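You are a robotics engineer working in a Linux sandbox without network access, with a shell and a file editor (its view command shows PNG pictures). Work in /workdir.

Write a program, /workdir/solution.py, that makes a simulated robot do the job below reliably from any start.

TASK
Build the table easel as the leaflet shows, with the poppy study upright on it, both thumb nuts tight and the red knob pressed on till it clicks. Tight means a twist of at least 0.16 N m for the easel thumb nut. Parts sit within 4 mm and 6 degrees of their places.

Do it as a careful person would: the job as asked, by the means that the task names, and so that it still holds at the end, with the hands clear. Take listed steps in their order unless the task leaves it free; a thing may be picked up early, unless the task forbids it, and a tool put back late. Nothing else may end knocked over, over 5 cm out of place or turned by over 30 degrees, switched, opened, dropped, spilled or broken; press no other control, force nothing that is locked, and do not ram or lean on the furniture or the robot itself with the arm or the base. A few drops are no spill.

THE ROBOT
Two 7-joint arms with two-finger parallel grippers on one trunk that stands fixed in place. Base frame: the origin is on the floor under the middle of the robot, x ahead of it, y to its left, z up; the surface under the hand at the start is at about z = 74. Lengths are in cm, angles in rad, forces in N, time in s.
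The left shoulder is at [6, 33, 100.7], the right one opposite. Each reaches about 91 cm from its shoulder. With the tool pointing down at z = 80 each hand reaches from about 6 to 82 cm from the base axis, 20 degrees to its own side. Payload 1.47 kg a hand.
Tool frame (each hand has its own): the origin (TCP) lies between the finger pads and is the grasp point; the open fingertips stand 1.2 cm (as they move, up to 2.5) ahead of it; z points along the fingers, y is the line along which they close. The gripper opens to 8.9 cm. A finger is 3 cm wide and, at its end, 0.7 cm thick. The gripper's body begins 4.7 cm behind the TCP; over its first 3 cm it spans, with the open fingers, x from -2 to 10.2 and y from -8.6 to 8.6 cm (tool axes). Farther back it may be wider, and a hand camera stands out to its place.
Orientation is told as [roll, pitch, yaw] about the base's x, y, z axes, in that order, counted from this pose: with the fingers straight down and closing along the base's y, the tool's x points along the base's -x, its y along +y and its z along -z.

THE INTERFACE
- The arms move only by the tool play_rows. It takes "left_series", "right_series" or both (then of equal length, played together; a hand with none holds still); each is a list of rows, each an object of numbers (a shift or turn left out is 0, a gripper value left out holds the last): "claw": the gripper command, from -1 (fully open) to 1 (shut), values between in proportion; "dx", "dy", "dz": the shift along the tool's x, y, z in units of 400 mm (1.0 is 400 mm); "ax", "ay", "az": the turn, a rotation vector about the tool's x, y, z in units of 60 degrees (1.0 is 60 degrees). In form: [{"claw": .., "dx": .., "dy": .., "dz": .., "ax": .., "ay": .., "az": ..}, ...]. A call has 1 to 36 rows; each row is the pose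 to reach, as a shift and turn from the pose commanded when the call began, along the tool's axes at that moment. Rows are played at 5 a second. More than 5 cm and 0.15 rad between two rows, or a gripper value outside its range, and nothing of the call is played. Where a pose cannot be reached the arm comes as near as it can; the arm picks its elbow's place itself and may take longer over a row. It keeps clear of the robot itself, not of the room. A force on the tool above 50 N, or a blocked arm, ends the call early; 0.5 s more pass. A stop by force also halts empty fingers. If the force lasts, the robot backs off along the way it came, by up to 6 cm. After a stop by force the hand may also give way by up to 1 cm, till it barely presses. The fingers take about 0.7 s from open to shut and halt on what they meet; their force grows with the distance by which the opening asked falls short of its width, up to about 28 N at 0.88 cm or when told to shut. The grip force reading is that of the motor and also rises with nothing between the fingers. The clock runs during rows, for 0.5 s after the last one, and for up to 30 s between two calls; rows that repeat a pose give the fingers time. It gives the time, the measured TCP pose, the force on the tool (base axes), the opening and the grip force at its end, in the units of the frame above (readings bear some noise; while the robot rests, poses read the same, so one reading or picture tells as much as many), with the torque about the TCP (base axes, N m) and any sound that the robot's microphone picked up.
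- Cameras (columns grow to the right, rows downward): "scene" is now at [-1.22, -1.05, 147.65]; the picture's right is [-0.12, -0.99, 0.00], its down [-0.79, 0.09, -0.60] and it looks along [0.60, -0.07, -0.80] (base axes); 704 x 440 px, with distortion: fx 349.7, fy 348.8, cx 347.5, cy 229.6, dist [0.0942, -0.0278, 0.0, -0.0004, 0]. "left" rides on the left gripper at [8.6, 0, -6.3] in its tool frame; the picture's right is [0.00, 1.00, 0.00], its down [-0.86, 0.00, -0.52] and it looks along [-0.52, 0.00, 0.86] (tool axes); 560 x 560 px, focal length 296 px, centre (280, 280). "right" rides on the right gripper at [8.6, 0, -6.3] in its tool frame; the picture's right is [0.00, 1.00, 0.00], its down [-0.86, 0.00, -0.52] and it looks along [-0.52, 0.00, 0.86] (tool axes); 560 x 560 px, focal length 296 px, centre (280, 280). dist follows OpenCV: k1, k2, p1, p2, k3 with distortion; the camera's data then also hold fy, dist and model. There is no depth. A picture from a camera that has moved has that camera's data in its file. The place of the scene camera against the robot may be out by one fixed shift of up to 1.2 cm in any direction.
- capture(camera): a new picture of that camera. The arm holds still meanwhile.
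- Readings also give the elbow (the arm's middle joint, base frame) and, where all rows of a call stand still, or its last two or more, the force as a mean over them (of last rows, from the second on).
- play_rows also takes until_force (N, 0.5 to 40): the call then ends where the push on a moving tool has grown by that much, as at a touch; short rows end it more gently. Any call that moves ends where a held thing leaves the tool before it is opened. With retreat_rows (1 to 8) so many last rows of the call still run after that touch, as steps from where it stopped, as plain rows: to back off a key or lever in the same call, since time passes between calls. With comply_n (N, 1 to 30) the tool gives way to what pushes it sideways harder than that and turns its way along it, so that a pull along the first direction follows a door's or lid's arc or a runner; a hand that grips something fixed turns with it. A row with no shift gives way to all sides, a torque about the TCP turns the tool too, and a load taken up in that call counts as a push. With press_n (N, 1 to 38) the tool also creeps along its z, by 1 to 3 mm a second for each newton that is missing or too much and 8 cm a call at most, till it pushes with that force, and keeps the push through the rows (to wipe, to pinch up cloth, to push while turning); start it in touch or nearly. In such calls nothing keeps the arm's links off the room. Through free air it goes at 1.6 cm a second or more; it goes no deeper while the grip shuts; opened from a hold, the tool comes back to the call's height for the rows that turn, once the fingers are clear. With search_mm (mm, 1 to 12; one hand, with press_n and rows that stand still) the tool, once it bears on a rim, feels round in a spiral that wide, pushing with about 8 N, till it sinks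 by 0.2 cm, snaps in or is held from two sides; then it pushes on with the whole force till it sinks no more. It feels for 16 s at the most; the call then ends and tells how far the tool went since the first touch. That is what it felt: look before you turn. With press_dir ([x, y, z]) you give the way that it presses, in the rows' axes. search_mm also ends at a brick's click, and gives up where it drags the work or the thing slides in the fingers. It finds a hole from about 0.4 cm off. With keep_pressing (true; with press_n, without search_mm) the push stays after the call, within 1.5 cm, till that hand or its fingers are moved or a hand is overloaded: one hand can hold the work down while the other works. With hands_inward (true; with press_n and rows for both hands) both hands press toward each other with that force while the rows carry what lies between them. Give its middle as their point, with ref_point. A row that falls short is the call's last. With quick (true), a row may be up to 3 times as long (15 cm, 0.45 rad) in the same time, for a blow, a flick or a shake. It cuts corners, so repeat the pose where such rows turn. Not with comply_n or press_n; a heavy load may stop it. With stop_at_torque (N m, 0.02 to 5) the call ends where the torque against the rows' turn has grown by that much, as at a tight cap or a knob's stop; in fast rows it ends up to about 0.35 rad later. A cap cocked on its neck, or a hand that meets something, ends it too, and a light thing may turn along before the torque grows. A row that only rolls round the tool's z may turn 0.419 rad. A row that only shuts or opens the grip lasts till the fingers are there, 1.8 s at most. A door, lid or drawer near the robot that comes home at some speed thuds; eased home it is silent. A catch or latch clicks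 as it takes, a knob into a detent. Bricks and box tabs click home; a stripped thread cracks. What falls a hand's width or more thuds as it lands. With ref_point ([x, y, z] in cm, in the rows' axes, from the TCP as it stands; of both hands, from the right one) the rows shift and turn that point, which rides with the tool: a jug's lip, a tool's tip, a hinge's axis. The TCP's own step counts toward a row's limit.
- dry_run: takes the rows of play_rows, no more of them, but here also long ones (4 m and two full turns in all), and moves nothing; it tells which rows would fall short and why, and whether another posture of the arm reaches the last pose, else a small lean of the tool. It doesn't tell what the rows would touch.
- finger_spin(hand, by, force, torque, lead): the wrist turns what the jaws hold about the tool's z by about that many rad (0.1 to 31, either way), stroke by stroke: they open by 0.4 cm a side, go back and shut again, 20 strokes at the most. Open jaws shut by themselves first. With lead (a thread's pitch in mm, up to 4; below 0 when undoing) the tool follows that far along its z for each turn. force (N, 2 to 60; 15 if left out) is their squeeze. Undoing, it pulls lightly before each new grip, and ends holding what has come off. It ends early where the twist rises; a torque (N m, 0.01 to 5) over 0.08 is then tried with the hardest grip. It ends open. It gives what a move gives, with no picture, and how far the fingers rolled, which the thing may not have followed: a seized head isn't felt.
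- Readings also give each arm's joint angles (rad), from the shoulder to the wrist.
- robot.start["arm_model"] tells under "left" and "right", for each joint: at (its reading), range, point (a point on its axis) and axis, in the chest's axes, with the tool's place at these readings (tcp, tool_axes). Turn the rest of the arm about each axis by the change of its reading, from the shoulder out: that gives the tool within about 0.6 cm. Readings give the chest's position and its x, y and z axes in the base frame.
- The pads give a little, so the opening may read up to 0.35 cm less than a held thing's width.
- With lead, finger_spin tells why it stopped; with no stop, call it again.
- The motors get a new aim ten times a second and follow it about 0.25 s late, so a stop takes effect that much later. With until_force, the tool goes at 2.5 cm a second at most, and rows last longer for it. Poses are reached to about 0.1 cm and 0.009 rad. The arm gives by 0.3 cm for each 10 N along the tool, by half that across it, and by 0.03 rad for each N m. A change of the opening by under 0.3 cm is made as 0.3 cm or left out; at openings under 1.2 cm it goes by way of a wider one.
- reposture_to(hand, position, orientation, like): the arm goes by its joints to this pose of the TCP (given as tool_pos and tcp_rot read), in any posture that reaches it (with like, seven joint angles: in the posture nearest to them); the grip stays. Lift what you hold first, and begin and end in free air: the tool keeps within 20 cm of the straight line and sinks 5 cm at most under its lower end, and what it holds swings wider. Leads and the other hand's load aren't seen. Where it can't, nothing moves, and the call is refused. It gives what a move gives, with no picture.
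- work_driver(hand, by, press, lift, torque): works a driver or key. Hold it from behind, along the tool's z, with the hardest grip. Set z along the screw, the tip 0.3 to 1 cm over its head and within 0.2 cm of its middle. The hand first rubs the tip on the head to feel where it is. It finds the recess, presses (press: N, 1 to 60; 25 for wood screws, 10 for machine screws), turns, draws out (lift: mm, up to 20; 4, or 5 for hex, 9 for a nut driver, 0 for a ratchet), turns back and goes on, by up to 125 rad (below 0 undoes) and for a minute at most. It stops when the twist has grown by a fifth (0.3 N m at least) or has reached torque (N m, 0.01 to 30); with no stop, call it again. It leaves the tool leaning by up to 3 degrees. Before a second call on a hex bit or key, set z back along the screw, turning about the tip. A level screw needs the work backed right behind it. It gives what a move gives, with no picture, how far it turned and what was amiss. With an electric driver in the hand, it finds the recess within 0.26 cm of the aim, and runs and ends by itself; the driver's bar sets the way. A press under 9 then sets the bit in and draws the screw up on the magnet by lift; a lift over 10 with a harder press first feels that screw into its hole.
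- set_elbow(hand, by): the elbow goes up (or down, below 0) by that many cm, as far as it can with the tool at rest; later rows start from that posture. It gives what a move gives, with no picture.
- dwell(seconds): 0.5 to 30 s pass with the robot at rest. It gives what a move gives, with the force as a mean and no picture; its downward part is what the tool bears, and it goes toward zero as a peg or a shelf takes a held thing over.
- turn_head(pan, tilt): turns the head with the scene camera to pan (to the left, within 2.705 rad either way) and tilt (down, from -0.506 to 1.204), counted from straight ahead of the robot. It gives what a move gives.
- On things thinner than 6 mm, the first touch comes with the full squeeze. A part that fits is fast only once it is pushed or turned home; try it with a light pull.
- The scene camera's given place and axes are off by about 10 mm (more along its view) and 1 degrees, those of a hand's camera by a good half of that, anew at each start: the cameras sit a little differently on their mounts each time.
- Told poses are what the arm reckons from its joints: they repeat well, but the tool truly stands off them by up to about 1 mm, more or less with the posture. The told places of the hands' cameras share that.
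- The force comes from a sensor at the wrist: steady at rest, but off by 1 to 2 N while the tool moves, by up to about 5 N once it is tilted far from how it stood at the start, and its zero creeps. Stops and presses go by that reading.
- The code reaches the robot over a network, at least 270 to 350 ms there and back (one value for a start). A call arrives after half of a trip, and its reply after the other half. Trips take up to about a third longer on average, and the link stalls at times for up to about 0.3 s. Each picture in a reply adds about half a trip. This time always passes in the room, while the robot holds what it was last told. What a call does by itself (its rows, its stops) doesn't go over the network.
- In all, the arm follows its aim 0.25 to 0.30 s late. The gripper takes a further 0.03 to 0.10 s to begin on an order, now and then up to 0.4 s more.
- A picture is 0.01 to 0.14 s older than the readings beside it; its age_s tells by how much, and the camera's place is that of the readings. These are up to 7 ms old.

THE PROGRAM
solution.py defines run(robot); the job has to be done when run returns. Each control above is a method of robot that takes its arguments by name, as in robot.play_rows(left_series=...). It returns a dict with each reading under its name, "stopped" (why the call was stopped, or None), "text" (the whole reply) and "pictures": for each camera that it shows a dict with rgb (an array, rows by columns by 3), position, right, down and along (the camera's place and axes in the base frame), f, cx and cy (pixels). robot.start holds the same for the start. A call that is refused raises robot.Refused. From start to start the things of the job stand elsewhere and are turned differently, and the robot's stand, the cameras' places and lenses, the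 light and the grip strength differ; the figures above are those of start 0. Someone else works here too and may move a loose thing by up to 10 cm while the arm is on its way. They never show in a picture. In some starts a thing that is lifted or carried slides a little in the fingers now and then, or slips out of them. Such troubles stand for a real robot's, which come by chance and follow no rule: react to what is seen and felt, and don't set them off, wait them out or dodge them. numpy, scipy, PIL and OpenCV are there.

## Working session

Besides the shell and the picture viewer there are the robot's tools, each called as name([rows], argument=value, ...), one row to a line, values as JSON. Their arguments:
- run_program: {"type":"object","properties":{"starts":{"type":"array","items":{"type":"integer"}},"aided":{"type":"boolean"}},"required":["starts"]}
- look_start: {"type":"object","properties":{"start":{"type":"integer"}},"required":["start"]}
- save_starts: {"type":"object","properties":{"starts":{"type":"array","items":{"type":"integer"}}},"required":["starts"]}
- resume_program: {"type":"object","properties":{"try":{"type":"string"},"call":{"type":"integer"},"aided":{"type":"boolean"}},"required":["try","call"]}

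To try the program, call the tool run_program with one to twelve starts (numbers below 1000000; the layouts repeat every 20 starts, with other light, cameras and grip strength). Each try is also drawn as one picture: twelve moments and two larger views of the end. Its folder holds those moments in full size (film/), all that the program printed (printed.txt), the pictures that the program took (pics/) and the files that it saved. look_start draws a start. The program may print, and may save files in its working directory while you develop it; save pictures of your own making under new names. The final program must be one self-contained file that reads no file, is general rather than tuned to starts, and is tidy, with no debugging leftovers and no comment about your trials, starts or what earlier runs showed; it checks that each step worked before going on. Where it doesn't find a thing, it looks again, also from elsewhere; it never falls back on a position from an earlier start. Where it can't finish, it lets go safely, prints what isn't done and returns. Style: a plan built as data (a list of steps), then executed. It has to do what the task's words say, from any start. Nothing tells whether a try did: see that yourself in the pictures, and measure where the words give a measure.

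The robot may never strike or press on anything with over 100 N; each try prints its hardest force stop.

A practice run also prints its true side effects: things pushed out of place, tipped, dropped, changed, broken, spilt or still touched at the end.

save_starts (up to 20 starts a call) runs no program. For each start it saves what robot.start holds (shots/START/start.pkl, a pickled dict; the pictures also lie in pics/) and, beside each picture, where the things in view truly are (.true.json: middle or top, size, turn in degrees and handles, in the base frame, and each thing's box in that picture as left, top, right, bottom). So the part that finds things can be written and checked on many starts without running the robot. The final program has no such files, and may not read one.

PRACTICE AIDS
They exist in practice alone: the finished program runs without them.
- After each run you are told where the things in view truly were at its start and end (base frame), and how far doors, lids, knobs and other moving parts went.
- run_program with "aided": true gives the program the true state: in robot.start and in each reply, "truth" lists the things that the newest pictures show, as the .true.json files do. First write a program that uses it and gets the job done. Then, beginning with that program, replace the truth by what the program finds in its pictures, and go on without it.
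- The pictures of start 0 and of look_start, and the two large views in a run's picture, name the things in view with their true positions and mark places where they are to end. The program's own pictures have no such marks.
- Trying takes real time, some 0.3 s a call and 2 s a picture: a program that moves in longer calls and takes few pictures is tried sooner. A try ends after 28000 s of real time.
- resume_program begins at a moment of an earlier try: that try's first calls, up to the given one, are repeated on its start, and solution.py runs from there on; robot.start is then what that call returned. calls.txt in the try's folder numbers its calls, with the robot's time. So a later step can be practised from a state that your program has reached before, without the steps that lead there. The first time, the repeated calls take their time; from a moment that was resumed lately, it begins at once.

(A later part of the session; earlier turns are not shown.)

run_program(starts=[0,10,11,12,13,15,17,18,19])

```text
start 0: the program ran to its end; ended at 130 s after 53 calls; force stops 0; side effects: none; picture: runs/008_start0/film.png
truly, at the start (base frame, cm): easel base middle [67.9, -10.3, 75.4], turned -70.0 degrees; easel upright middle [48.0, 31.8, 74.8], turned -68.0 degrees; easel brace middle [69.8, 6.6, 76.4], turned -80.0 degrees; shelf pin middle [43.4, -16.7, 76.0], turned -101.0 degrees; steel washer middle [41.9, -24.1, 75.6], turned -101.0 degrees; easel upright middle [61.0, 23.1, 74.8], turned -82.0 degrees; easel brace middle [76.5, 6.1, 76.4], turned -105.0 degrees; shelf pin middle [42.6, -20.4, 76.0], turned -101.0 degrees; steel washer middle [41.1, -27.9, 75.6], turned -101.0 degrees; easel ledge middle [51.7, 2.7, 75.1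], turned -88.0 degrees; easel mast middle [61.3, 17.9, 74.5], turned -92.0 degrees; easel cross rail middle [36.8, 6.4, 74.6], turned 89.0 degrees; poppy study board middle [60.6, -36.2, 81.5], turned -66.0 degrees; top clamp middle [82.8, 20.5, 74.9], turned 176.0 degrees; small water pot middle [61.3, -51.4, 76.5], turned 131.0 degrees; brush beaker middle [51.1, -14.1, 77.1], turned 107.0 degrees
truly, at the end (base frame, cm): easel base middle [67.9, -10.3, 75.4], turned -70.0 degrees; easel upright middle [48.0, 31.8, 74.8], turned -68.0 degrees; easel brace middle [69.8, 6.6, 76.4], turned -80.0 degrees; shelf pin middle [43.4, -16.7, 76.0], turned -101.0 degrees; steel washer middle [41.9, -24.1, 75.6], turned -101.0 degrees; easel upright middle [61.0, 23.1, 74.8], turned -82.0 degrees; easel brace middle [76.5, 6.1, 76.4], turned -105.0 degrees; shelf pin middle [42.6, -20.4, 76.0], turned -101.0 degrees; steel washer middle [41.1, -27.9, 75.6], turned -101.0 degrees; easel ledge middle [51.7, 2.7, 75.1], turned -88.0 degrees; easel mast middle [61.3, 17.9, 74.5], turned -92.0 degrees; easel cross rail middle [36.8, 6.4, 74.6], turned 89.0 degrees; poppy study board middle [60.6, -36.2, 81.5], turned -66.0 degrees; top clamp middle [82.8, 20.5, 74.9], turned 176.0 degrees; small water pot middle [61.3, -51.4, 76.5], turned 131.0 degrees; brush beaker middle [51.1, -14.1, 77.1], turned 107.0 degrees
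trouble: not found: base, leaflet, stand, study, tray, pin, pin, washer, washer, ledge, rail, upright, upright, mast, clamp, brace, brace, pot, beaker, knob, nut, nut
done up to None t 129.4 wall 232

start 10: the program ran to its end; ended at 16 s after 7 calls; force stops 0; side effects: none; picture: runs/008_start10/film.png
truly, at the start (base frame, cm): easel base middle [63.2, -8.7, 75.4], turned -79.0 degrees; easel upright middle [46.7, 31.5, 74.8], turned -83.0 degrees; easel brace middle [53.2, 8.7, 76.4], turned -70.0 degrees; shelf pin middle [43.6, -15.3, 76.0], turned -96.0 degrees; steel washer middle [42.8, -22.9, 75.6], turned -96.0 degrees; easel upright middle [49.9, 23.9, 74.8], turned -81.0 degrees; easel brace middle [68.9, 10.4, 76.4], turned -108.0 degrees; shelf pin middle [43.2, -19.1, 76.0], turned -96.0 degrees; steel washer middle [42.4, -26.6, 75.6], turned -96.0 degrees; easel ledge middle [43.2, 2.7, 75.1], turned -94.0 degrees; easel mast middle [49.6, 17.0, 74.5], turned -83.0 degrees; easel cross rail middle [33.4, 17.4, 74.6], turned 88.0 degrees; poppy study board middle [61.4, -30.3, 81.5], turned -87.0 degrees; top clamp middle [70.5, 16.2, 74.9], turned -8.0 degrees; small water pot middle [52.8, -33.7, 76.5], turned -154.0 degrees; brush beaker middle [53.1, -44.6, 77.1], turned 32.0 degrees
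truly, at the end (base frame, cm): easel base middle [63.2, -8.7, 75.4], turned -79.0 degrees; easel upright middle [46.7, 31.5, 74.8], turned -83.0 degrees; easel brace middle [53.2, 8.7, 76.4], turned -70.0 degrees; shelf pin middle [43.6, -15.3, 76.0], turned -96.0 degrees; steel washer middle [42.8, -22.9, 75.6], turned -96.0 degrees; easel upright middle [49.9, 23.9, 74.8], turned -81.0 degrees; easel brace middle [68.9, 10.4, 76.4], turned -108.0 degrees; shelf pin middle [43.2, -19.1, 76.0], turned -96.0 degrees; steel washer middle [42.4, -26.6, 75.6], turned -96.0 degrees; easel ledge middle [43.2, 2.7, 75.1], turned -94.0 degrees; easel mast middle [49.6, 17.0, 74.5], turned -83.0 degrees; easel cross rail middle [33.4, 17.4, 74.6], turned 88.0 degrees; poppy study board middle [61.4, -30.3, 81.5], turned -87.0 degrees; top clamp middle [70.5, 16.2, 74.9], turned -8.0 degrees; small water pot middle [52.8, -33.7, 76.5], turned -154.0 degrees; brush beaker middle [53.1, -44.6, 77.1], turned 32.0 degrees
trouble: there is no clear way for the right arm
done up to None t 15.4 wall 22

start 11: the program ran to its end; ended at 16 s after 7 calls; force stops 0; side effects: none; picture: runs/008_start11/film.png
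truly, at the start (base frame, cm): easel base middle [56.5, -4.7, 75.4], turned 78.0 degrees; easel upright middle [47.1, 29.2, 74.8], turned -100.0 degrees; easel brace middle [47.8, 13.9, 76.4], turned -106.0 degrees; shelf pin middle [33.3, -24.3, 76.0], turned -77.0 degrees; steel washer middle [35.0, -31.7, 75.6], turned -77.0 degrees; easel upright middle [42.7, 24.3, 74.8], turned -90.0 degrees; easel brace middle [56.8, 13.7, 76.4], turned -97.0 degrees; shelf pin middle [34.1, -28.0, 76.0], turned -77.0 degrees; steel washer middle [35.9, -35.4, 75.6], turned -77.0 degrees; easel ledge middle [40.5, 2.8, 75.1], turned -94.0 degrees; easel mast middle [45.8, 19.6, 74.5], turned -94.0 degrees; easel cross rail middle [32.4, 6.2, 74.6], turned -79.0 degrees; poppy study board middle [63.8, -35.6, 81.5], turned -81.0 degrees; top clamp middle [63.5, 13.4, 74.9], turned -64.0 degrees; small water pot middle [55.9, -24.6, 76.5], turned -90.0 degrees; brush beaker middle [54.0, -34.8, 77.1], turned 147.0 degrees
truly, at the end (base frame, cm): easel base middle [56.5, -4.7, 75.4], turned 78.0 degrees; easel upright middle [47.1, 29.2, 74.8], turned -100.0 degrees; easel brace middle [47.8, 13.9, 76.4], turned -106.0 degrees; shelf pin middle [33.3, -24.3, 76.0], turned -77.0 degrees; steel washer middle [35.0, -31.7, 75.6], turned -77.0 degrees; easel upright middle [42.7, 24.3, 74.8], turned -90.0 degrees; easel brace middle [56.8, 13.7, 76.4], turned -97.0 degrees; shelf pin middle [34.1, -28.0, 76.0], turned -77.0 degrees; steel washer middle [35.9, -35.4, 75.6], turned -77.0 degrees; easel ledge middle [40.5, 2.8, 75.1], turned -94.0 degrees; easel mast middle [45.8, 19.6, 74.5], turned -94.0 degrees; easel cross rail middle [32.4, 6.2, 74.6], turned -79.0 degrees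; poppy study board middle [63.8, -35.6, 81.5], turned -81.0 degrees; top clamp middle [63.5, 13.4, 74.9], turned -64.0 degrees; small water pot middle [55.9, -24.6, 76.5], turned -90.0 degrees; brush beaker middle [54.0, -34.8, 77.1], turned 147.0 degrees
trouble: there is no clear way for the right arm
done up to None t 16.2 wall 23

start 12: the program ran to its end; ended at 110 s after 45 calls; force stops 0; side effects: none; picture: runs/008_start12/film.png
truly, at the start (base frame, cm): easel base middle [49.6, -8.5, 75.4], turned 86.0 degrees; easel upright middle [32.7, 29.0, 74.8], turned -95.0 degrees; easel brace middle [52.1, 15.1, 76.4], turned -82.0 degrees; shelf pin middle [29.2, -17.0, 76.0], turned -87.0 degrees; steel washer middle [29.5, -24.5, 75.6], turned -87.0 degrees; easel upright middle [37.3, 22.7, 74.8], turned -91.0 degrees; easel brace middle [53.8, 8.5, 76.4], turned -121.0 degrees; shelf pin middle [29.4, -20.8, 76.0], turned -87.0 degrees; steel washer middle [29.7, -28.3, 75.6], turned -87.0 degrees; easel ledge middle [33.8, 3.6, 75.1], turned 73.0 degrees; easel mast middle [34.2, 18.1, 74.5], turned -88.0 degrees; easel cross rail middle [23.3, -1.8, 74.6], turned 92.0 degrees; poppy study board middle [41.5, -31.4, 81.5], turned -106.0 degrees; top clamp middle [59.4, 24.7, 74.9], turned 22.0 degrees; small water pot middle [25.4, -36.6, 76.5], turned -60.0 degrees; brush beaker middle [54.0, -30.6, 77.1], turned 163.0 degrees
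truly, at the end (base frame, cm): easel base middle [49.6, -8.5, 75.4], turned 86.0 degrees; easel upright middle [32.7, 29.0, 74.8], turned -95.0 degrees; easel brace middle [52.1, 15.1, 76.4], turned -82.0 degrees; shelf pin middle [29.2, -17.0, 76.0], turned -87.0 degrees; steel washer middle [29.5, -24.5, 75.6], turned -87.0 degrees; easel upright middle [37.3, 22.7, 74.8], turned -91.0 degrees; easel brace middle [53.8, 8.5, 76.4], turned -121.0 degrees; shelf pin middle [29.4, -20.8, 76.0], turned -87.0 degrees; steel washer middle [29.7, -28.3, 75.6], turned -87.0 degrees; easel ledge middle [33.8, 3.6, 75.1], turned 73.0 degrees; easel mast middle [34.2, 18.1, 74.5], turned -88.0 degrees; easel cross rail middle [23.3, -1.8, 74.6], turned 92.0 degrees; poppy study board middle [41.5, -31.4, 81.5], turned -106.0 degrees; top clamp middle [59.4, 24.7, 74.9], turned 22.0 degrees; small water pot middle [25.4, -36.6, 76.5], turned -60.0 degrees; brush beaker middle [54.0, -30.6, 77.1], turned 163.0 degrees
trouble: not found: base, leaflet, stand, study, tray, pin, pin, washer, washer, ledge, rail, upright, upright, mast, clamp, brace, brace, pot, beaker, knob, nut, nut
done up to None t 108.8 wall 193

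start 13: the program ran to its end; ended at 108 s after 44 calls; force stops 0; side effects: none; picture: runs/008_start13/film.png
truly, at the start (base frame, cm): easel base middle [52.3, -10.3, 75.4], turned -86.0 degrees; easel upright middle [39.3, 32.3, 74.8], turned -87.0 degrees; easel brace middle [46.5, 4.6, 76.4], turned -97.0 degrees; shelf pin middle [37.4, -15.9, 76.0], turned -119.0 degrees; steel washer middle [33.7, -22.5, 75.6], turned -119.0 degrees; easel upright middle [42.0, 25.0, 74.8], turned -82.0 degrees; easel brace middle [53.0, 6.3, 76.4], turned -101.0 degrees; shelf pin middle [35.6, -19.2, 76.0], turned -119.0 degrees; steel washer middle [31.9, -25.8, 75.6], turned -119.0 degrees; easel ledge middle [37.7, 1.5, 75.1], turned -91.0 degrees; easel mast middle [47.3, 19.0, 74.5], turned -88.0 degrees; easel cross rail middle [32.1, 5.7, 74.6], turned 89.0 degrees; poppy study board middle [63.6, -34.0, 81.5], turned -96.0 degrees; top clamp middle [65.7, 26.0, 74.9], turned 101.0 degrees; small water pot middle [30.4, -8.6, 76.5], turned 80.0 degrees; brush beaker middle [35.2, -42.6, 77.1], turned -167.0 degrees
truly, at the end (base frame, cm): easel base middle [52.3, -10.3, 75.4], turned -86.0 degrees; easel upright middle [39.3, 32.3, 74.8], turned -87.0 degrees; easel brace middle [46.5, 4.6, 76.4], turned -97.0 degrees; shelf pin middle [37.4, -15.9, 76.0], turned -119.0 degrees; steel washer middle [33.7, -22.5, 75.6], turned -119.0 degrees; easel upright middle [42.0, 25.0, 74.8], turned -82.0 degrees; easel brace middle [53.0, 6.3, 76.4], turned -101.0 degrees; shelf pin middle [35.6, -19.2, 76.0], turned -119.0 degrees; steel washer middle [31.9, -25.8, 75.6], turned -119.0 degrees; easel ledge middle [37.7, 1.5, 75.1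], turned -91.0 degrees; easel mast middle [47.3, 19.0, 74.5], turned -88.0 degrees; easel cross rail middle [32.1, 5.7, 74.6], turned 89.0 degrees; poppy study board middle [63.6, -34.0, 81.5], turned -96.0 degrees; top clamp middle [65.7, 26.0, 74.9], turned 101.0 degrees; small water pot middle [30.4, -8.6, 76.5], turned 80.0 degrees; brush beaker middle [35.2, -42.6, 77.1], turned -167.0 degrees
trouble: not found: base, leaflet, stand, study, tray, pin, pin, washer, washer, ledge, rail, upright, upright, mast, clamp, brace, brace, pot, beaker, knob, nut, nut
done up to None t 107.8 wall 190

start 15: the program ran to its end; ended at 103 s after 44 calls; force stops 0; side effects: none; picture: runs/008_start15/film.png
truly, at the start (base frame, cm): easel base middle [55.7, -8.6, 75.4], turned -91.0 degrees; easel upright middle [38.3, 24.9, 74.8], turned -108.0 degrees; easel brace middle [42.4, 6.6, 76.4], turned -91.0 degrees; shelf pin middle [33.8, -23.1, 76.0], turned -97.0 degrees; steel washer middle [33.0, -30.6, 75.6], turned -97.0 degrees; easel upright middle [41.8, 16.9, 74.8], turned -92.0 degrees; easel brace middle [60.0, 6.0, 76.4], turned -96.0 degrees; shelf pin middle [33.4, -26.8, 76.0], turned -97.0 degrees; steel washer middle [32.5, -34.4, 75.6], turned -97.0 degrees; easel ledge middle [40.1, -7.8, 75.1], turned -98.0 degrees; easel mast middle [51.1, 10.6, 74.5], turned -92.0 degrees; easel cross rail middle [31.0, -9.6, 74.6], turned -82.0 degrees; poppy study board middle [57.0, -33.9, 81.5], turned -63.0 degrees; top clamp middle [61.4, 27.9, 74.9], turned -31.0 degrees; small water pot middle [43.5, -30.8, 76.5], turned 131.0 degrees; brush beaker middle [35.5, -44.5, 77.1], turned 64.0 degrees
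truly, at the end (base frame, cm): easel base middle [55.7, -8.6, 75.4], turned -91.0 degrees; easel upright middle [38.3, 24.9, 74.8], turned -108.0 degrees; easel brace middle [42.4, 6.6, 76.4], turned -91.0 degrees; shelf pin middle [33.8, -23.1, 76.0], turned -97.0 degrees; steel washer middle [33.0, -30.6, 75.6], turned -97.0 degrees; easel upright middle [41.8, 16.9, 74.8], turned -92.0 degrees; easel brace middle [60.0, 6.0, 76.4], turned -96.0 degrees; shelf pin middle [33.4, -26.8, 76.0], turned -97.0 degrees; steel washer middle [32.5, -34.4, 75.6], turned -97.0 degrees; easel ledge middle [40.1, -7.8, 75.1], turned -98.0 degrees; easel mast middle [51.1, 10.6, 74.5], turned -92.0 degrees; easel cross rail middle [31.0, -9.6, 74.6], turned -82.0 degrees; poppy study board middle [57.0, -33.9, 81.5], turned -63.0 degrees; top clamp middle [61.4, 27.9, 74.9], turned -31.0 degrees; small water pot middle [43.5, -30.8, 76.5], turned 131.0 degrees; brush beaker middle [35.5, -44.5, 77.1], turned 64.0 degrees
trouble: not found: base, leaflet, stand, study, tray, pin, pin, washer, washer, ledge, rail, upright, upright, mast, clamp, brace, brace, pot, beaker, knob, nut, nut
done up to None t 102.7 wall 185

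start 17: the program ran to its end; ended at 15 s after 7 calls; force stops 0; side effects: none; picture: runs/008_start17/film.png
truly, at the start (base frame, cm): easel base middle [60.8, -3.9, 75.4], turned -16.0 degrees; easel upright middle [49.8, 33.9, 74.8], turned -78.0 degrees; easel brace middle [51.6, 11.5, 76.4], turned -110.0 degrees; shelf pin middle [35.9, -15.4, 76.0], turned -85.0 degrees; steel washer middle [36.6, -23.0, 75.6], turned -85.0 degrees; easel upright middle [55.2, 27.0, 74.8], turned -80.0 degrees; easel brace middle [71.1, 11.2, 76.4], turned -68.0 degrees; shelf pin middle [36.2, -19.2, 76.0], turned -85.0 degrees; steel washer middle [36.9, -26.8, 75.6], turned -85.0 degrees; easel ledge middle [41.5, 2.4, 75.1], turned 95.0 degrees; easel mast middle [51.1, 18.1, 74.5], turned -90.0 degrees; easel cross rail middle [34.0, -2.4, 74.6], turned -93.0 degrees; poppy study board middle [53.9, -32.4, 81.5], turned -75.0 degrees; top clamp middle [70.7, 18.5, 74.9], turned -138.0 degrees; small water pot middle [42.1, -44.7, 76.5], turned 101.0 degrees; brush beaker middle [65.1, -25.8, 77.1], turned -106.0 degrees
truly, at the end (base frame, cm): easel base middle [60.8, -3.9, 75.4], turned -16.0 degrees; easel upright middle [49.8, 33.9, 74.8], turned -78.0 degrees; easel brace middle [51.6, 11.5, 76.4], turned -110.0 degrees; shelf pin middle [35.9, -15.4, 76.0], turned -85.0 degrees; steel washer middle [36.6, -23.0, 75.6], turned -85.0 degrees; easel upright middle [55.2, 27.0, 74.8], turned -80.0 degrees; easel brace middle [71.1, 11.2, 76.4], turned -68.0 degrees; shelf pin middle [36.2, -19.2, 76.0], turned -85.0 degrees; steel washer middle [36.9, -26.8, 75.6], turned -85.0 degrees; easel ledge middle [41.5, 2.4, 75.1],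 turned 95.0 degrees; easel mast middle [51.1, 18.1, 74.5], turned -90.0 degrees; easel cross rail middle [34.0, -2.4, 74.6], turned -93.0 degrees; poppy study board middle [53.9, -32.4, 81.5], turned -75.0 degrees; top clamp middle [70.7, 18.5, 74.9], turned -138.0 degrees; small water pot middle [42.1, -44.7, 76.5], turned 101.0 degrees; brush beaker middle [65.1, -25.8, 77.1], turned -106.0 degrees
trouble: there is no clear way for the right arm
done up to None t 14.5 wall 23

start 18: the program ran to its end; ended at 122 s after 52 calls; force stops 0; side effects: none; picture: runs/008_start18/film.png
truly, at the start (base frame, cm): easel base middle [60.7, -6.0, 75.4], turned -76.0 degrees; easel upright middle [50.4, 31.2, 74.8], turned -96.0 degrees; easel brace middle [52.9, 11.1, 76.4], turned -57.0 degrees; shelf pin middle [41.9, -21.8, 76.0], turned -108.0 degrees; steel washer middle [39.5, -29.1, 75.6], turned -108.0 degrees; easel upright middle [42.9, 24.8, 74.8], turned -101.0 degrees; easel brace middle [71.1, 9.5, 76.4], turned -87.0 degrees; shelf pin middle [40.7, -25.4, 76.0], turned -108.0 degrees; steel washer middle [38.3, -32.7, 75.6], turned -108.0 degrees; easel ledge middle [42.1, -3.3, 75.1], turned -97.0 degrees; easel mast middle [50.2, 15.4, 74.5], turned -90.0 degrees; easel cross rail middle [34.5, 9.3, 74.6], turned -89.0 degrees; poppy study board middle [59.9, -28.2, 81.5], turned -67.0 degrees; top clamp middle [58.8, 39.4, 74.9], turned 5.0 degrees; small water pot middle [59.5, -44.1, 76.5], turned 48.0 degrees; brush beaker middle [46.1, -44.2, 77.1], turned -104.0 degrees
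truly, at the end (base frame, cm): easel base middle [60.7, -6.0, 75.4], turned -76.0 degrees; easel upright middle [50.4, 31.2, 74.8], turned -96.0 degrees; easel brace middle [52.9, 11.1, 76.4], turned -57.0 degrees; shelf pin middle [41.9, -21.8, 76.0], turned -108.0 degrees; steel washer middle [39.5, -29.1, 75.6], turned -108.0 degrees; easel upright middle [42.9, 24.8, 74.8], turned -101.0 degrees; easel brace middle [71.1, 9.5, 76.4], turned -87.0 degrees; shelf pin middle [40.7, -25.4, 76.0], turned -108.0 degrees; steel washer middle [38.3, -32.7, 75.6], turned -108.0 degrees; easel ledge middle [42.1, -3.3, 75.1], turned -97.0 degrees; easel mast middle [50.2, 15.4, 74.5], turned -90.0 degrees; easel cross rail middle [34.5, 9.3, 74.6], turned -89.0 degrees; poppy study board middle [59.9, -28.2, 81.5], turned -67.0 degrees; top clamp middle [58.8, 39.4, 74.9], turned 5.0 degrees; small water pot middle [59.5, -44.1, 76.5], turned 48.0 degrees; brush beaker middle [46.1, -44.2, 77.1], turned -104.0 degrees
trouble: not found: base, leaflet, stand, study, tray, pin, pin, washer, washer, ledge, rail, upright, upright, mast, clamp, brace, brace, pot, beaker, knob, nut, nut
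done up to None t 121.2 wall 215

start 19: the program ran to its end; ended at 108 s after 44 calls; force stops 0; side effects: none; picture: runs/008_start19/film.png
truly, at the start (base frame, cm): easel base middle [55.5, -13.4, 75.4], turned -107.0 degrees; easel upright middle [43.2, 27.1, 74.8], turned -122.0 degrees; easel brace middle [47.0, 3.4, 76.4], turned -103.0 degrees; shelf pin middle [37.0, -22.7, 76.0], turned -88.0 degrees; steel washer middle [37.3, -30.3, 75.6], turned -88.0 degrees; easel upright middle [41.7, 17.4, 74.8], turned -86.0 degrees; easel brace middle [53.4, 5.2, 76.4], turned -105.0 degrees; shelf pin middle [37.2, -26.5, 76.0], turned -88.0 degrees; steel washer middle [37.4, -34.1, 75.6], turned -88.0 degrees; easel ledge middle [39.0, -3.2, 75.1], turned -95.0 degrees; easel mast middle [47.5, 11.3, 74.5], turned -95.0 degrees; easel cross rail middle [29.9, -7.7, 74.6], turned -107.0 degrees; poppy study board middle [59.7, -37.4, 81.5], turned -115.0 degrees; top clamp middle [67.4, 20.2, 74.9], turned 45.0 degrees; small water pot middle [33.0, -41.9, 76.5], turned -23.0 degrees; brush beaker middle [38.2, -55.1, 77.1], turned -63.0 degrees
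truly, at the end (base frame, cm): easel base middle [55.5, -13.4, 75.4], turned -107.0 degrees; easel upright middle [43.2, 27.1, 74.8], turned -122.0 degrees; easel brace middle [47.0, 3.4, 76.4], turned -103.0 degrees; shelf pin middle [37.0, -22.7, 76.0], turned -88.0 degrees; steel washer middle [37.3, -30.3, 75.6], turned -88.0 degrees; easel upright middle [41.7, 17.4, 74.8], turned -86.0 degrees; easel brace middle [53.4, 5.2, 76.4], turned -105.0 degrees; shelf pin middle [37.2, -26.5, 76.0], turned -88.0 degrees; steel washer middle [37.4, -34.1, 75.6], turned -88.0 degrees; easel ledge middle [39.0, -3.2, 75.1], turned -95.0 degrees; easel mast middle [47.5, 11.3, 74.5], turned -95.0 degrees; easel cross rail middle [29.9, -7.7, 74.6], turned -107.0 degrees; poppy study board middle [59.7, -37.4, 81.5], turned -115.0 degrees; top clamp middle [67.4, 20.2, 74.9], turned 45.0 degrees; small water pot middle [33.0, -41.9, 76.5], turned -23.0 degrees; brush beaker middle [38.2, -55.1, 77.1], turned -63.0 degrees
trouble: not found: base, leaflet, stand, study, tray, pin, pin, washer, washer, ledge, rail, upright, upright, mast, clamp, brace, brace, pot, beaker, knob, nut, nut
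done up to None t 107.7 wall 196
```

```bash
cd /workdir; head -30 runs/008_start0/dbg.txt | cut -c1-220; grep -n "base" runs/008_start0/dbg.txt | head; echo; cat runs/008_start10/dbg.txt | cut -c1-200; cat v/fake_all.txt; cat d3.py
```

```text
   1    1.3    left reposture_to None force [-0.1  0.   0.1] opening 8.880
   3    8.5    left reposture_to None force [-0.1  0.2 -0.4] opening 8.880
   5   12.2    left reposture_to None force [ 0.2  0.2 -0.4] opening 8.880
   7   14.5    right reposture_to None force [-0.6  0.3  0.1] opening 8.880
   8   21.5    right reposture_to None force [-0.5 -0.6 -0.1] opening 8.880
  10   28.5    right reposture_to None force [-0.7 -0.6  0.7] opening 8.880
  12   32.3    right reposture_to None force [-0.3  0.3  0.6] opening 8.880
  13   32.3 base 0.607 [0.310 0.720 0.570 0.670 0.660 0.610]
  13   32.3 base 0.991 [0.940 0.990 0.990 1.000 0.990 1.000]
  14   36.1    right reposture_to None force [-0.6  0.3  0.7] opening 8.880
  16   39.1    right reposture_to None force [-0.3 -0.1  0.7] opening 8.880
  17   41.8    left reposture_to None force [ 0.1  0.1 -0.3] opening 8.880
  18   41.8 base 0.247 [0.260 0.260 0.220 0.260 0.180 0.270 0.270 0.280]
  18   41.8 base 0.212 [0.220 0.250 0.260 0.190 0.150 0.240 0.180 0.180]
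  18   41.8 missing [base leaflet stand study tray pin pin washer washer ledge rail upright upright mast clamp brace brace pot beaker knob nut nut]
  19   49.1    left reposture_to None force [-0.2  0.1  0.1] opening 8.880
  21   56.6    left reposture_to None force [-0.2  0.  -0.3] opening 8.880
  23   60.6    left reposture_to None force [ 0.2  0.  -0.4] opening 8.880
  25   65.6    right reposture_to None force [-0.5 -0.3  0.3] opening 8.880
  27   73.2    right reposture_to None force [-0.4 -0.4  0.5] opening 8.880
  29   76.4    right reposture_to None force [-0.5  0.   0.7] opening 8.880
  30   76.4 base 0.638 [0.720 0.730 0.580 0.650 0.650 0.610 0.640 0.640 0.620 0.520 0.700 0.700 0.640]
  30   76.4 base 0.995 [0.930 1.000 0.990 1.000 0.990 1.000 1.000 1.000 1.000 0.980 0.990 1.000 1.000]
  31   79.5    right reposture_to None force [-0.5  0.   0.5] opening 8.880
  33   82.3    right reposture_to None force [-0.2 -0.8  0.5] opening 8.880
  34   85.1    left reposture_to None force [ 0.1  0.2 -0.4] opening 8.880
  35   85.1 base 0.215 [0.170 0.210 0.230 0.210 0.200 0.270 0.250 0.250 0.240 0.230 0.220 0.200 0.160 0.180 0.230 0.240]
  35   85.1 base 0.215 [0.230 0.240 0.250 0.200 0.160 0.280 0.180 0.160 0.230 0.240 0.200 0.280 0.180 0.190 0.200 0.150]
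  35   85.1 missing [base leaflet stand study tray pin pin washer washer ledge rail upright upright mast clamp brace brace pot beaker knob nut nut]
  36   92.5    left reposture_to None force [-0.1  0.  -0.1] opening 8.880
8:  13   32.3 base 0.607 [0.310 0.720 0.570 0.670 0.660 0.610]
9:  13   32.3 base 0.991 [0.940 0.990 0.990 1.000 0.990 1.000]
13:  18   41.8 base 0.247 [0.260 0.260 0.220 0.260 0.180 0.270 0.270 0.280]
14:  18   41.8 base 0.212 [0.220 0.250 0.260 0.190 0.150 0.240 0.180 0.180]
15:  18   41.8 missing [base leaflet stand study tray pin pin washer washer ledge rail upright upright mast clamp brace brace pot beaker knob nut nut]
22:  30   76.4 base 0.638 [0.720 0.730 0.580 0.650 0.650 0.610 0.640 0.640 0.620 0.520 0.700 0.700 0.640]
23:  30   76.4 base 0.995 [0.930 1.000 0.990 1.000 0.990 1.000 1.000 1.000 1.000 0.980 0.990 1.000 1.000]
27:  35   85.1 base 0.215 [0.170 0.210 0.230 0.210 0.200 0.270 0.250 0.250 0.240 0.230 0.220 0.200 0.160 0.180 0.230 0.240]
28:  35   85.1 base 0.215 [0.230 0.240 0.250 0.200 0.160 0.280 0.180 0.160 0.230 0.240 0.200 0.280 0.180 0.190 0.200 0.150]
29:  35   85.1 missing [base leaflet stand study tray pin pin washer washer ledge rail upright upright mast clamp brace brace pot beaker knob nut nut]

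   1    1.4    left reposture_to None force [0.6 0.6 0.6] opening 8.880
   3    8.6    left reposture_to None force [-0.5  0.   0.3] opening 8.880
   5   12.1    left reposture_to None force [-1.3 -1.  -0.9] opening 8.880
   7   15.4    left reposture_to None force [ 0.   0.2 -0.2] opening 8.880
   7   15.4 TROUBLE Traceback (most recent call last):
  File "solution.py", line 2140, in run
    else: b.take_stock(); save_state(b, "stock")
          ~~~~~~~~~~~~^^
  File "solution.py", line 1518, in take_stock
    views += self.survey(aside)
             ~~~~~~~~~~~^^^^^^^
  File "solution.py", line 1496, in survey
    views += self.overview(arm, [((31, y + aside, 116), 0, 0.25),
             ~~~~~~~~~~~~~^^^^^^^^^^^^^^^^^^^^^^^^^^^^^^^^^^^^^^^
                                 ((44, y - aside, 116), side * PI / 2, 0.25),
                                 ^^^^^^^^^^^^^^^^^^^^^^^^^^^^^^^^^^^^^^^^^^^^
                                 ((60, y + aside, 116), PI, 0.54)])
                                 ^^^^^^^^^^^^^^^^^^^^^^^^^^^^^^^^^^
  File "solution.py", line 1488, in overview
    self.travel(arm, tools[best], q[best])
    ~~~~~~~~~~~^^^^^^^^^^^^^^^^^^^^^^^^^^^
  File "solution.py", line 1385, in travel
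    raise Trouble(f"there is no clear way for the {arm.side} arm")
<run_path>.Trouble: there is no clear way for the right arm

0 left pin: there is no clear way for the left arm | site [59.   -4.   -0.15] t 287 cpu 4 short 0 ['ledge', 'DRAG', 'brace', 'brace']
1 right pin: there is no clear way for the right arm | site [49. -7.  0.] t 267 cpu 4 short 0 ['ledge', 'brace', 'DRAG', 'DRAG', 'brace']
2 base: the right arm cannot make way | site [51.5 -7.   0. ] t 22 cpu 2 short 0 ['ledge', 'DRAG']
3 base: the right arm cannot make way | site [ 54. -10.   0.] t 0 cpu 1 short 0 ['DRAG']
4 left upright: there is no clear way for the left arm | site [56.5 -4.   0. ] t 123 cpu 3 short 0 ['ledge', 'rail', 'DRAG']
5 left upright: there is no clear way for the left arm | site [51.5 -7.   0. ] t 76 cpu 2 short 0 ['DRAG']
6 left upright: there is no clear way for the left arm | site [51.5 -1.   0. ] t 94 cpu 2 short 0 ['ledge', 'DRAG']
7 left upright: there is no clear way for the right arm | site [54. -7.  0.] t 112 cpu 3 short 0 ['ledge', 'brace', 'DRAG']
8 right upright: the free hand finds no place to watch from | site [54.   -7.   -0.15] t 35 cpu 2 short 0 ['DRAG']
9 left upright: there is no clear way for the left arm | site [54. -4.  0.] t 118 cpu 3 short 0 ['ledge', 'rail', 'DRAG']
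14 cross rail: there is no clear way for the right arm | site [59.  -1.  -0.3] t 423 cpu 7 short 0 ['ledge', 'rail', 'DRAG', 'brace', 'brace']
16 right upright: there is no clear way for the left arm | site [54.   -4.    0.15] t 125 cpu 3 short 0 ['ledge', 'brace', 'beaker', 'DRAG', 'DRAG']
from dev import *
VERB=[False]
def SHOW(*a): return ""
def LOG(*a):
    if VERB[0]: print('   ',*[np.round(x,2) if isinstance(x,(float,np.ndarray,np.floating)) else x for x in a])
exec(source('abcdefg'))
STARTS=[0,1,2,3,4,5,6,7,8,9,14,16]
NAME={'easel base':'base','easel upright':'upright','easel brace':'brace','shelf pin':'pin','steel washer':'washer','easel ledge':'ledge','easel mast':'mast','easel cross rail':'rail','poppy study board':'study','top clamp':'clamp','small water pot':'pot','brush beaker':'beaker'}
def truth_pose(t):
    n=NAME[t['name']]; x,y,z=t['centre']; T=shift(x,y,t['foot_top_z'][0])@turn(Z,np.radians(t['yaw']))
    if n=='upright': T=T@shift(0,-9.85,.8)@turn(X,-PI/2)
    if n=='mast': T=T@shift(0,-12.2,.5)@turn(X,-PI/2)
    if n=='pin': T=T@shift(0,0,.4)
    return n,T
def views_of(d,mounts):
    L=log(d); V=[]
    for e in L:
        if e[1]=='capture':
            p=picture(d,e); C=pose(p['position'],Rotation.from_matrix(np.column_stack([p[k] for k in('right','down','along')])).as_matrix())
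            v=View(p,[C,Guess(cm=.08,rad=.003),mounts[e[2]['camera']]],hand_boxes(8.9)[:-3].grown(.12).at(C@inv(CAMERA))); v.side=e[2]['camera']; V.append(v)
    allt={}
    for e in L:
        if isinstance(e[3],dict):
            for t in e[3].get('truth',[]) or []:
                if t['name'] in NAME: allt[(t['name'],tuple(t['centre']))]=t
    return V,list(allt.values()),L
def survey(s):
    M={k:Guess(cm=(.45,.45,.9),rad=.01) for k in('left','right')}
    V,tr,L=views_of(f'runs/006_start{s}',M)
    t0=time.time(); sc=Scene(); ok=sc.calibrate(V); t1=time.time()
    sc.chart_table(V); sc.take_stock(V); t2=time.time(); sc.refine(V); sc.chart_table(V)
    return sc,V,tr,M,(t1-t0,t2-t1,time.time()-t2)
if __name__=='__main__':
  VERB[0]=len(sys.argv)>1
  for s in [int(a) for a in sys.argv[1:]] or STARTS:
    sc,V,tr,M,tm=survey(s); bad=[]
    for n,T in map(truth_pose,tr):
        k=KINDS[n]; e=[(np.linalg.norm(T[:3,3]-t.T[:3,3]),0 if k.axis is Z else min(gap(T@u,t.T)[1] for u in k.turns)) for t in sc.every(n) if t.guess]
        e=min(e) if e else (99,99)
        if e[0]>.25 or e[1]>.05: bad.append((n,np.round(e,2).tolist()))
    print(s,np.round(tm,1),round(sc.near_edge,1),'missing',[t.kind.name for t in sc.things if not t.guess],'bad',bad)
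    pickle.dump(({k:m.T for k,m in M.items()},[(t.kind.name,t.T) for t in sc.known()],sc.bare,sc.top,sc.near_edge),open(f'v/scene{s}.pkl','wb'))
```

```bash
cd /workdir; cat > p1.py <<'EOF'
import fake
from fake import *
def why(b,arm,q,obst):
    names=['room']*6+[t.kind.name for t in b.scene.known([arm.load]) for _ in range(len(t.shape.hull))]
    names+=['other']*(len(obst)-len(names))
    for lab,p in(('start',arm.joints),('end',q)):
        T=arm.linkage.forward(p[None])[0][0]
        mine=arm.linkage.links(p[None])+arm.hand().at(T); c=obst.clearance(mine,4); c2=mine.clearance(obst,4)
        print('   ',lab,arm.side,T[:3,3].round(1),'z',T[:3,2].round(2),'q',p.round(2),'near',names[c.argmin()],c.min().round(2),'part',c2.argmin(),'feet',arm.hand().at(T).clearance(b.feet,4).min().round(1),'raised',len(b.raised(arm,p))-1, 'load',arm.load and arm.load.kind.name)
    o=b.other(arm); print('    other',o.tool[:3,3].round(1),o.joints.round(2),o.load and o.load.kind.name)
r0=Mover.route
def route(s,arm,q,obst):
    r=r0(s,arm,q,obst)
    if r is None: why(s,arm,q,obst)
    return r
Mover.route=route
for n in map(int,sys.argv[1:]): job(n)
EOF
python3 p1.py 2 3 4 5 7 1 14
```

```text
    start right [ 41.3 -43.7 102.6] z [-0. -0. -1.] q [-1.25 -0.55  0.77  2.22  0.38  1.35  2.49] near room -0.84 part 0 feet 4.0 raised 4 load None
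    end right [ 32. -44. 108.] z [-0.  0. -1.] q [-0.72 -0.69  0.21  2.29  0.13  1.52  2.58] near room 1.65 part 0 feet 4.0 raised 4 load None
    other [67.3 23.1 81.8] [ 0.15  0.67  0.02  1.53 -0.01  0.94 -1.93] None
2 base: the right arm cannot make way | site [51.5 -7.   0. ] t 22 cpu 2 short 0 ['ledge', 'DRAG']
    start right [ 32.4 -37.8 100.2] z [ 0.  0. -1.] q [-0.98 -0.92  0.57  2.53  0.45  1.45  2.48] near room -6.31 part 0 feet 4.0 raised 4 load None
    end right [ 32. -44. 108.] z [-0.  0. -1.] q [-0.46 -0.67  0.04  2.3   0.03  1.51  2.19] near room 4.0 part 0 feet 4.0 raised 4 load None
    other [ 45.6  -8.1 102.1] [ 0.72  0.33  0.1   1.47 -0.03  1.35 -2.32] None
3 base: the right arm cannot make way | site [ 54. -10.   0.] t 0 cpu 1 short 0 ['DRAG']
    start left [53.4 20.3 85. ] z [-0.25  0.06 -0.97] q [ 0.28  0.4  -0.03  1.83  0.02  1.17  0.02] near room 4.0 part 0 feet 4.0 raised 4 load upright
    end left [49.   0.2 89.5] z [ 0.   -0.97 -0.26] q [ 0.08  0.83  0.09  1.86 -1.59 -1.22  0.47] near base 3.0 part 21 feet 4.0 raised 4 load upright
    other [ 69.4 -12.2  85.2] [-0.02  0.86  0.17  1.25  0.69  1.18 -0.53] None
    start left [53.4 20.3 85. ] z [-0.25  0.06 -0.97] q [ 0.28  0.4  -0.03  1.83  0.02  1.17  0.02] near room 4.0 part 0 feet 4.0 raised 4 load upright
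    end left [49.   0.2 89.5] z [ 0.   -0.97 -0.26] q [ 0.08  0.83  0.09  1.86 -1.59 -1.22  0.47] near base 3.0 part 21 feet 4.0 raised 4 load upright
    other [ 32. -44. 108.] [-0.4  -0.67 -0.    2.3  -0.    1.51  0.65] None
4 left upright: there is no clear way for the left arm | site [56.5 -4.   0. ] t 123 cpu 4 short 0 ['ledge', 'rail', 'DRAG']
    start left [43.4 33.6 85. ] z [-0.25 -0.06 -0.97] q [-0.03  0.05 -0.01  2.31  0.05  1.04  0.15] near room 4.0 part 0 feet 4.0 raised 4 load upright
    end left [44.  -2.8 91.5] z [ 0.   -0.97 -0.26] q [ 0.17  0.68  0.08  2.1  -1.47 -1.2   0.37] near base 3.0 part 21 feet 4.0 raised 4 load upright
    other [ 59.  -11.1  86.9] [-0.08  0.62  0.08  1.87  1.37  1.33 -2.47] None
    start left [43.4 33.6 85. ] z [-0.25 -0.06 -0.97] q [-0.03  0.05 -0.01  2.31  0.05  1.04  0.15] near room 4.0 part 0 feet 4.0 raised 4 load upright
    end left [44.  -2.8 91.5] z [ 0.   -0.97 -0.26] q [ 0.17  0.68  0.08  2.1  -1.47 -1.2   0.37] near base 3.0 part 21 feet 4.0 raised 4 load upright
    other [ 32. -44. 108.] [-0.59 -0.68  0.13  2.3   0.08  1.52 -1.54] None
5 left upright: there is no clear way for the left arm | site [51.5 -7.   0. ] t 76 cpu 2 short 0 ['DRAG']
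    start right [ 58.9 -11.3  83.6] z [ 0.48  0.78 -0.39] q [ 0.07  0.8  -0.11  2.06 -1.15 -1.11  0.25] near pot 2.25 part 2 feet 4.0 raised 4 load None
    end right [43.2 17.7 85. ] z [-0.26  0.02 -0.97] q [0.84 0.8  0.04 1.2  0.19 1.3  0.87] near room 4.0 part 0 feet 4.0 raised 3 load None
    other [ 32.  44. 108.] [-0.59 -0.67  0.13  2.3   0.08  1.52 -1.54] None
7 left upright: there is no clear way for the right arm | site [54. -7.  0.] t 112 cpu 3 short 0 ['ledge', 'brace', 'DRAG']
    start right [41.5  0.6 83.2] z [ 0.   -0.44 -0.9 ] q [ 0.95  0.5  -0.07  1.76 -0.27  1.25 -0.56] near upright 3.18 part 16 feet 4.0 raised 4 load None
    end right [ 36.3 -31.9  85.6] z [-0.42 -0.01 -0.91] q [ 0.72  0.68 -0.95  1.92 -2.69 -1.29  2.65] near room 4.0 part 0 feet 4.0 raised 2 load None
    other [ 32.  44. 108.] [-0.4  -0.67  0.    2.3   0.    1.51  2.22] None
    start right [41.5  0.6 83.2] z [ 0.   -0.44 -0.9 ] q [ 0.95  0.5  -0.07  1.76 -0.27  1.25 -0.56] near upright 3.18 part 16 feet 4.0 raised 4 load None
    end right [ 36.3 -31.9  85.6] z [-0.42 -0.01 -0.91] q [ 0.72  0.68 -0.95  1.92 -2.69 -1.29  2.65] near room 4.0 part 0 feet 4.0 raised 2 load None
    other [ 32.  44. 108.] [-0.4  -0.67  0.    2.3   0.    1.51  2.22] None
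1 right pin: there is no clear way for the right arm | site [49. -7.  0.] t 267 cpu 6 short 0 ['ledge', 'brace', 'DRAG', 'DRAG', 'brace']
    start right [56.7 -6.4 87.7] z [ 0.05  0.5  -0.86] q [0.35 0.32 0.01 1.99 0.75 0.72 2.59] near mast 2.8 part 7 feet 4.0 raised 4 load None
    end right [ 69.  -33.2  84.7] z [ 0. -0. -1.] q [ 0.02  0.66 -0.03  1.46  0.02  1.02  2.08] near study 0.1 part 13 feet 4.0 raised 4 load None
    other [61.5  7.  87.4] [-0.04  0.88  0.14  1.41  1.13  1.52 -2.3 ] None
    start right [56.7 -6.4 87.7] z [ 0.05  0.5  -0.86] q [0.35 0.32 0.01 1.99 0.75 0.72 2.59] near mast 2.8 part 7 feet 4.0 raised 4 load None
    end right [ 69.  -33.2  84.7] z [ 0. -0. -1.] q [ 0.02  0.66 -0.03  1.46  0.02  1.02  2.08] near study 0.1 part 13 feet 4.0 raised 4 load None
    other [ 32.  44. 108.] [-0.4  -0.67  0.    2.3   0.    1.51 -0.92] None
14 cross rail: there is no clear way for the right arm | site [59.  -1.  -0.3] t 423 cpu 7 short 0 ['ledge', 'rail', 'DRAG', 'brace', 'brace']
```

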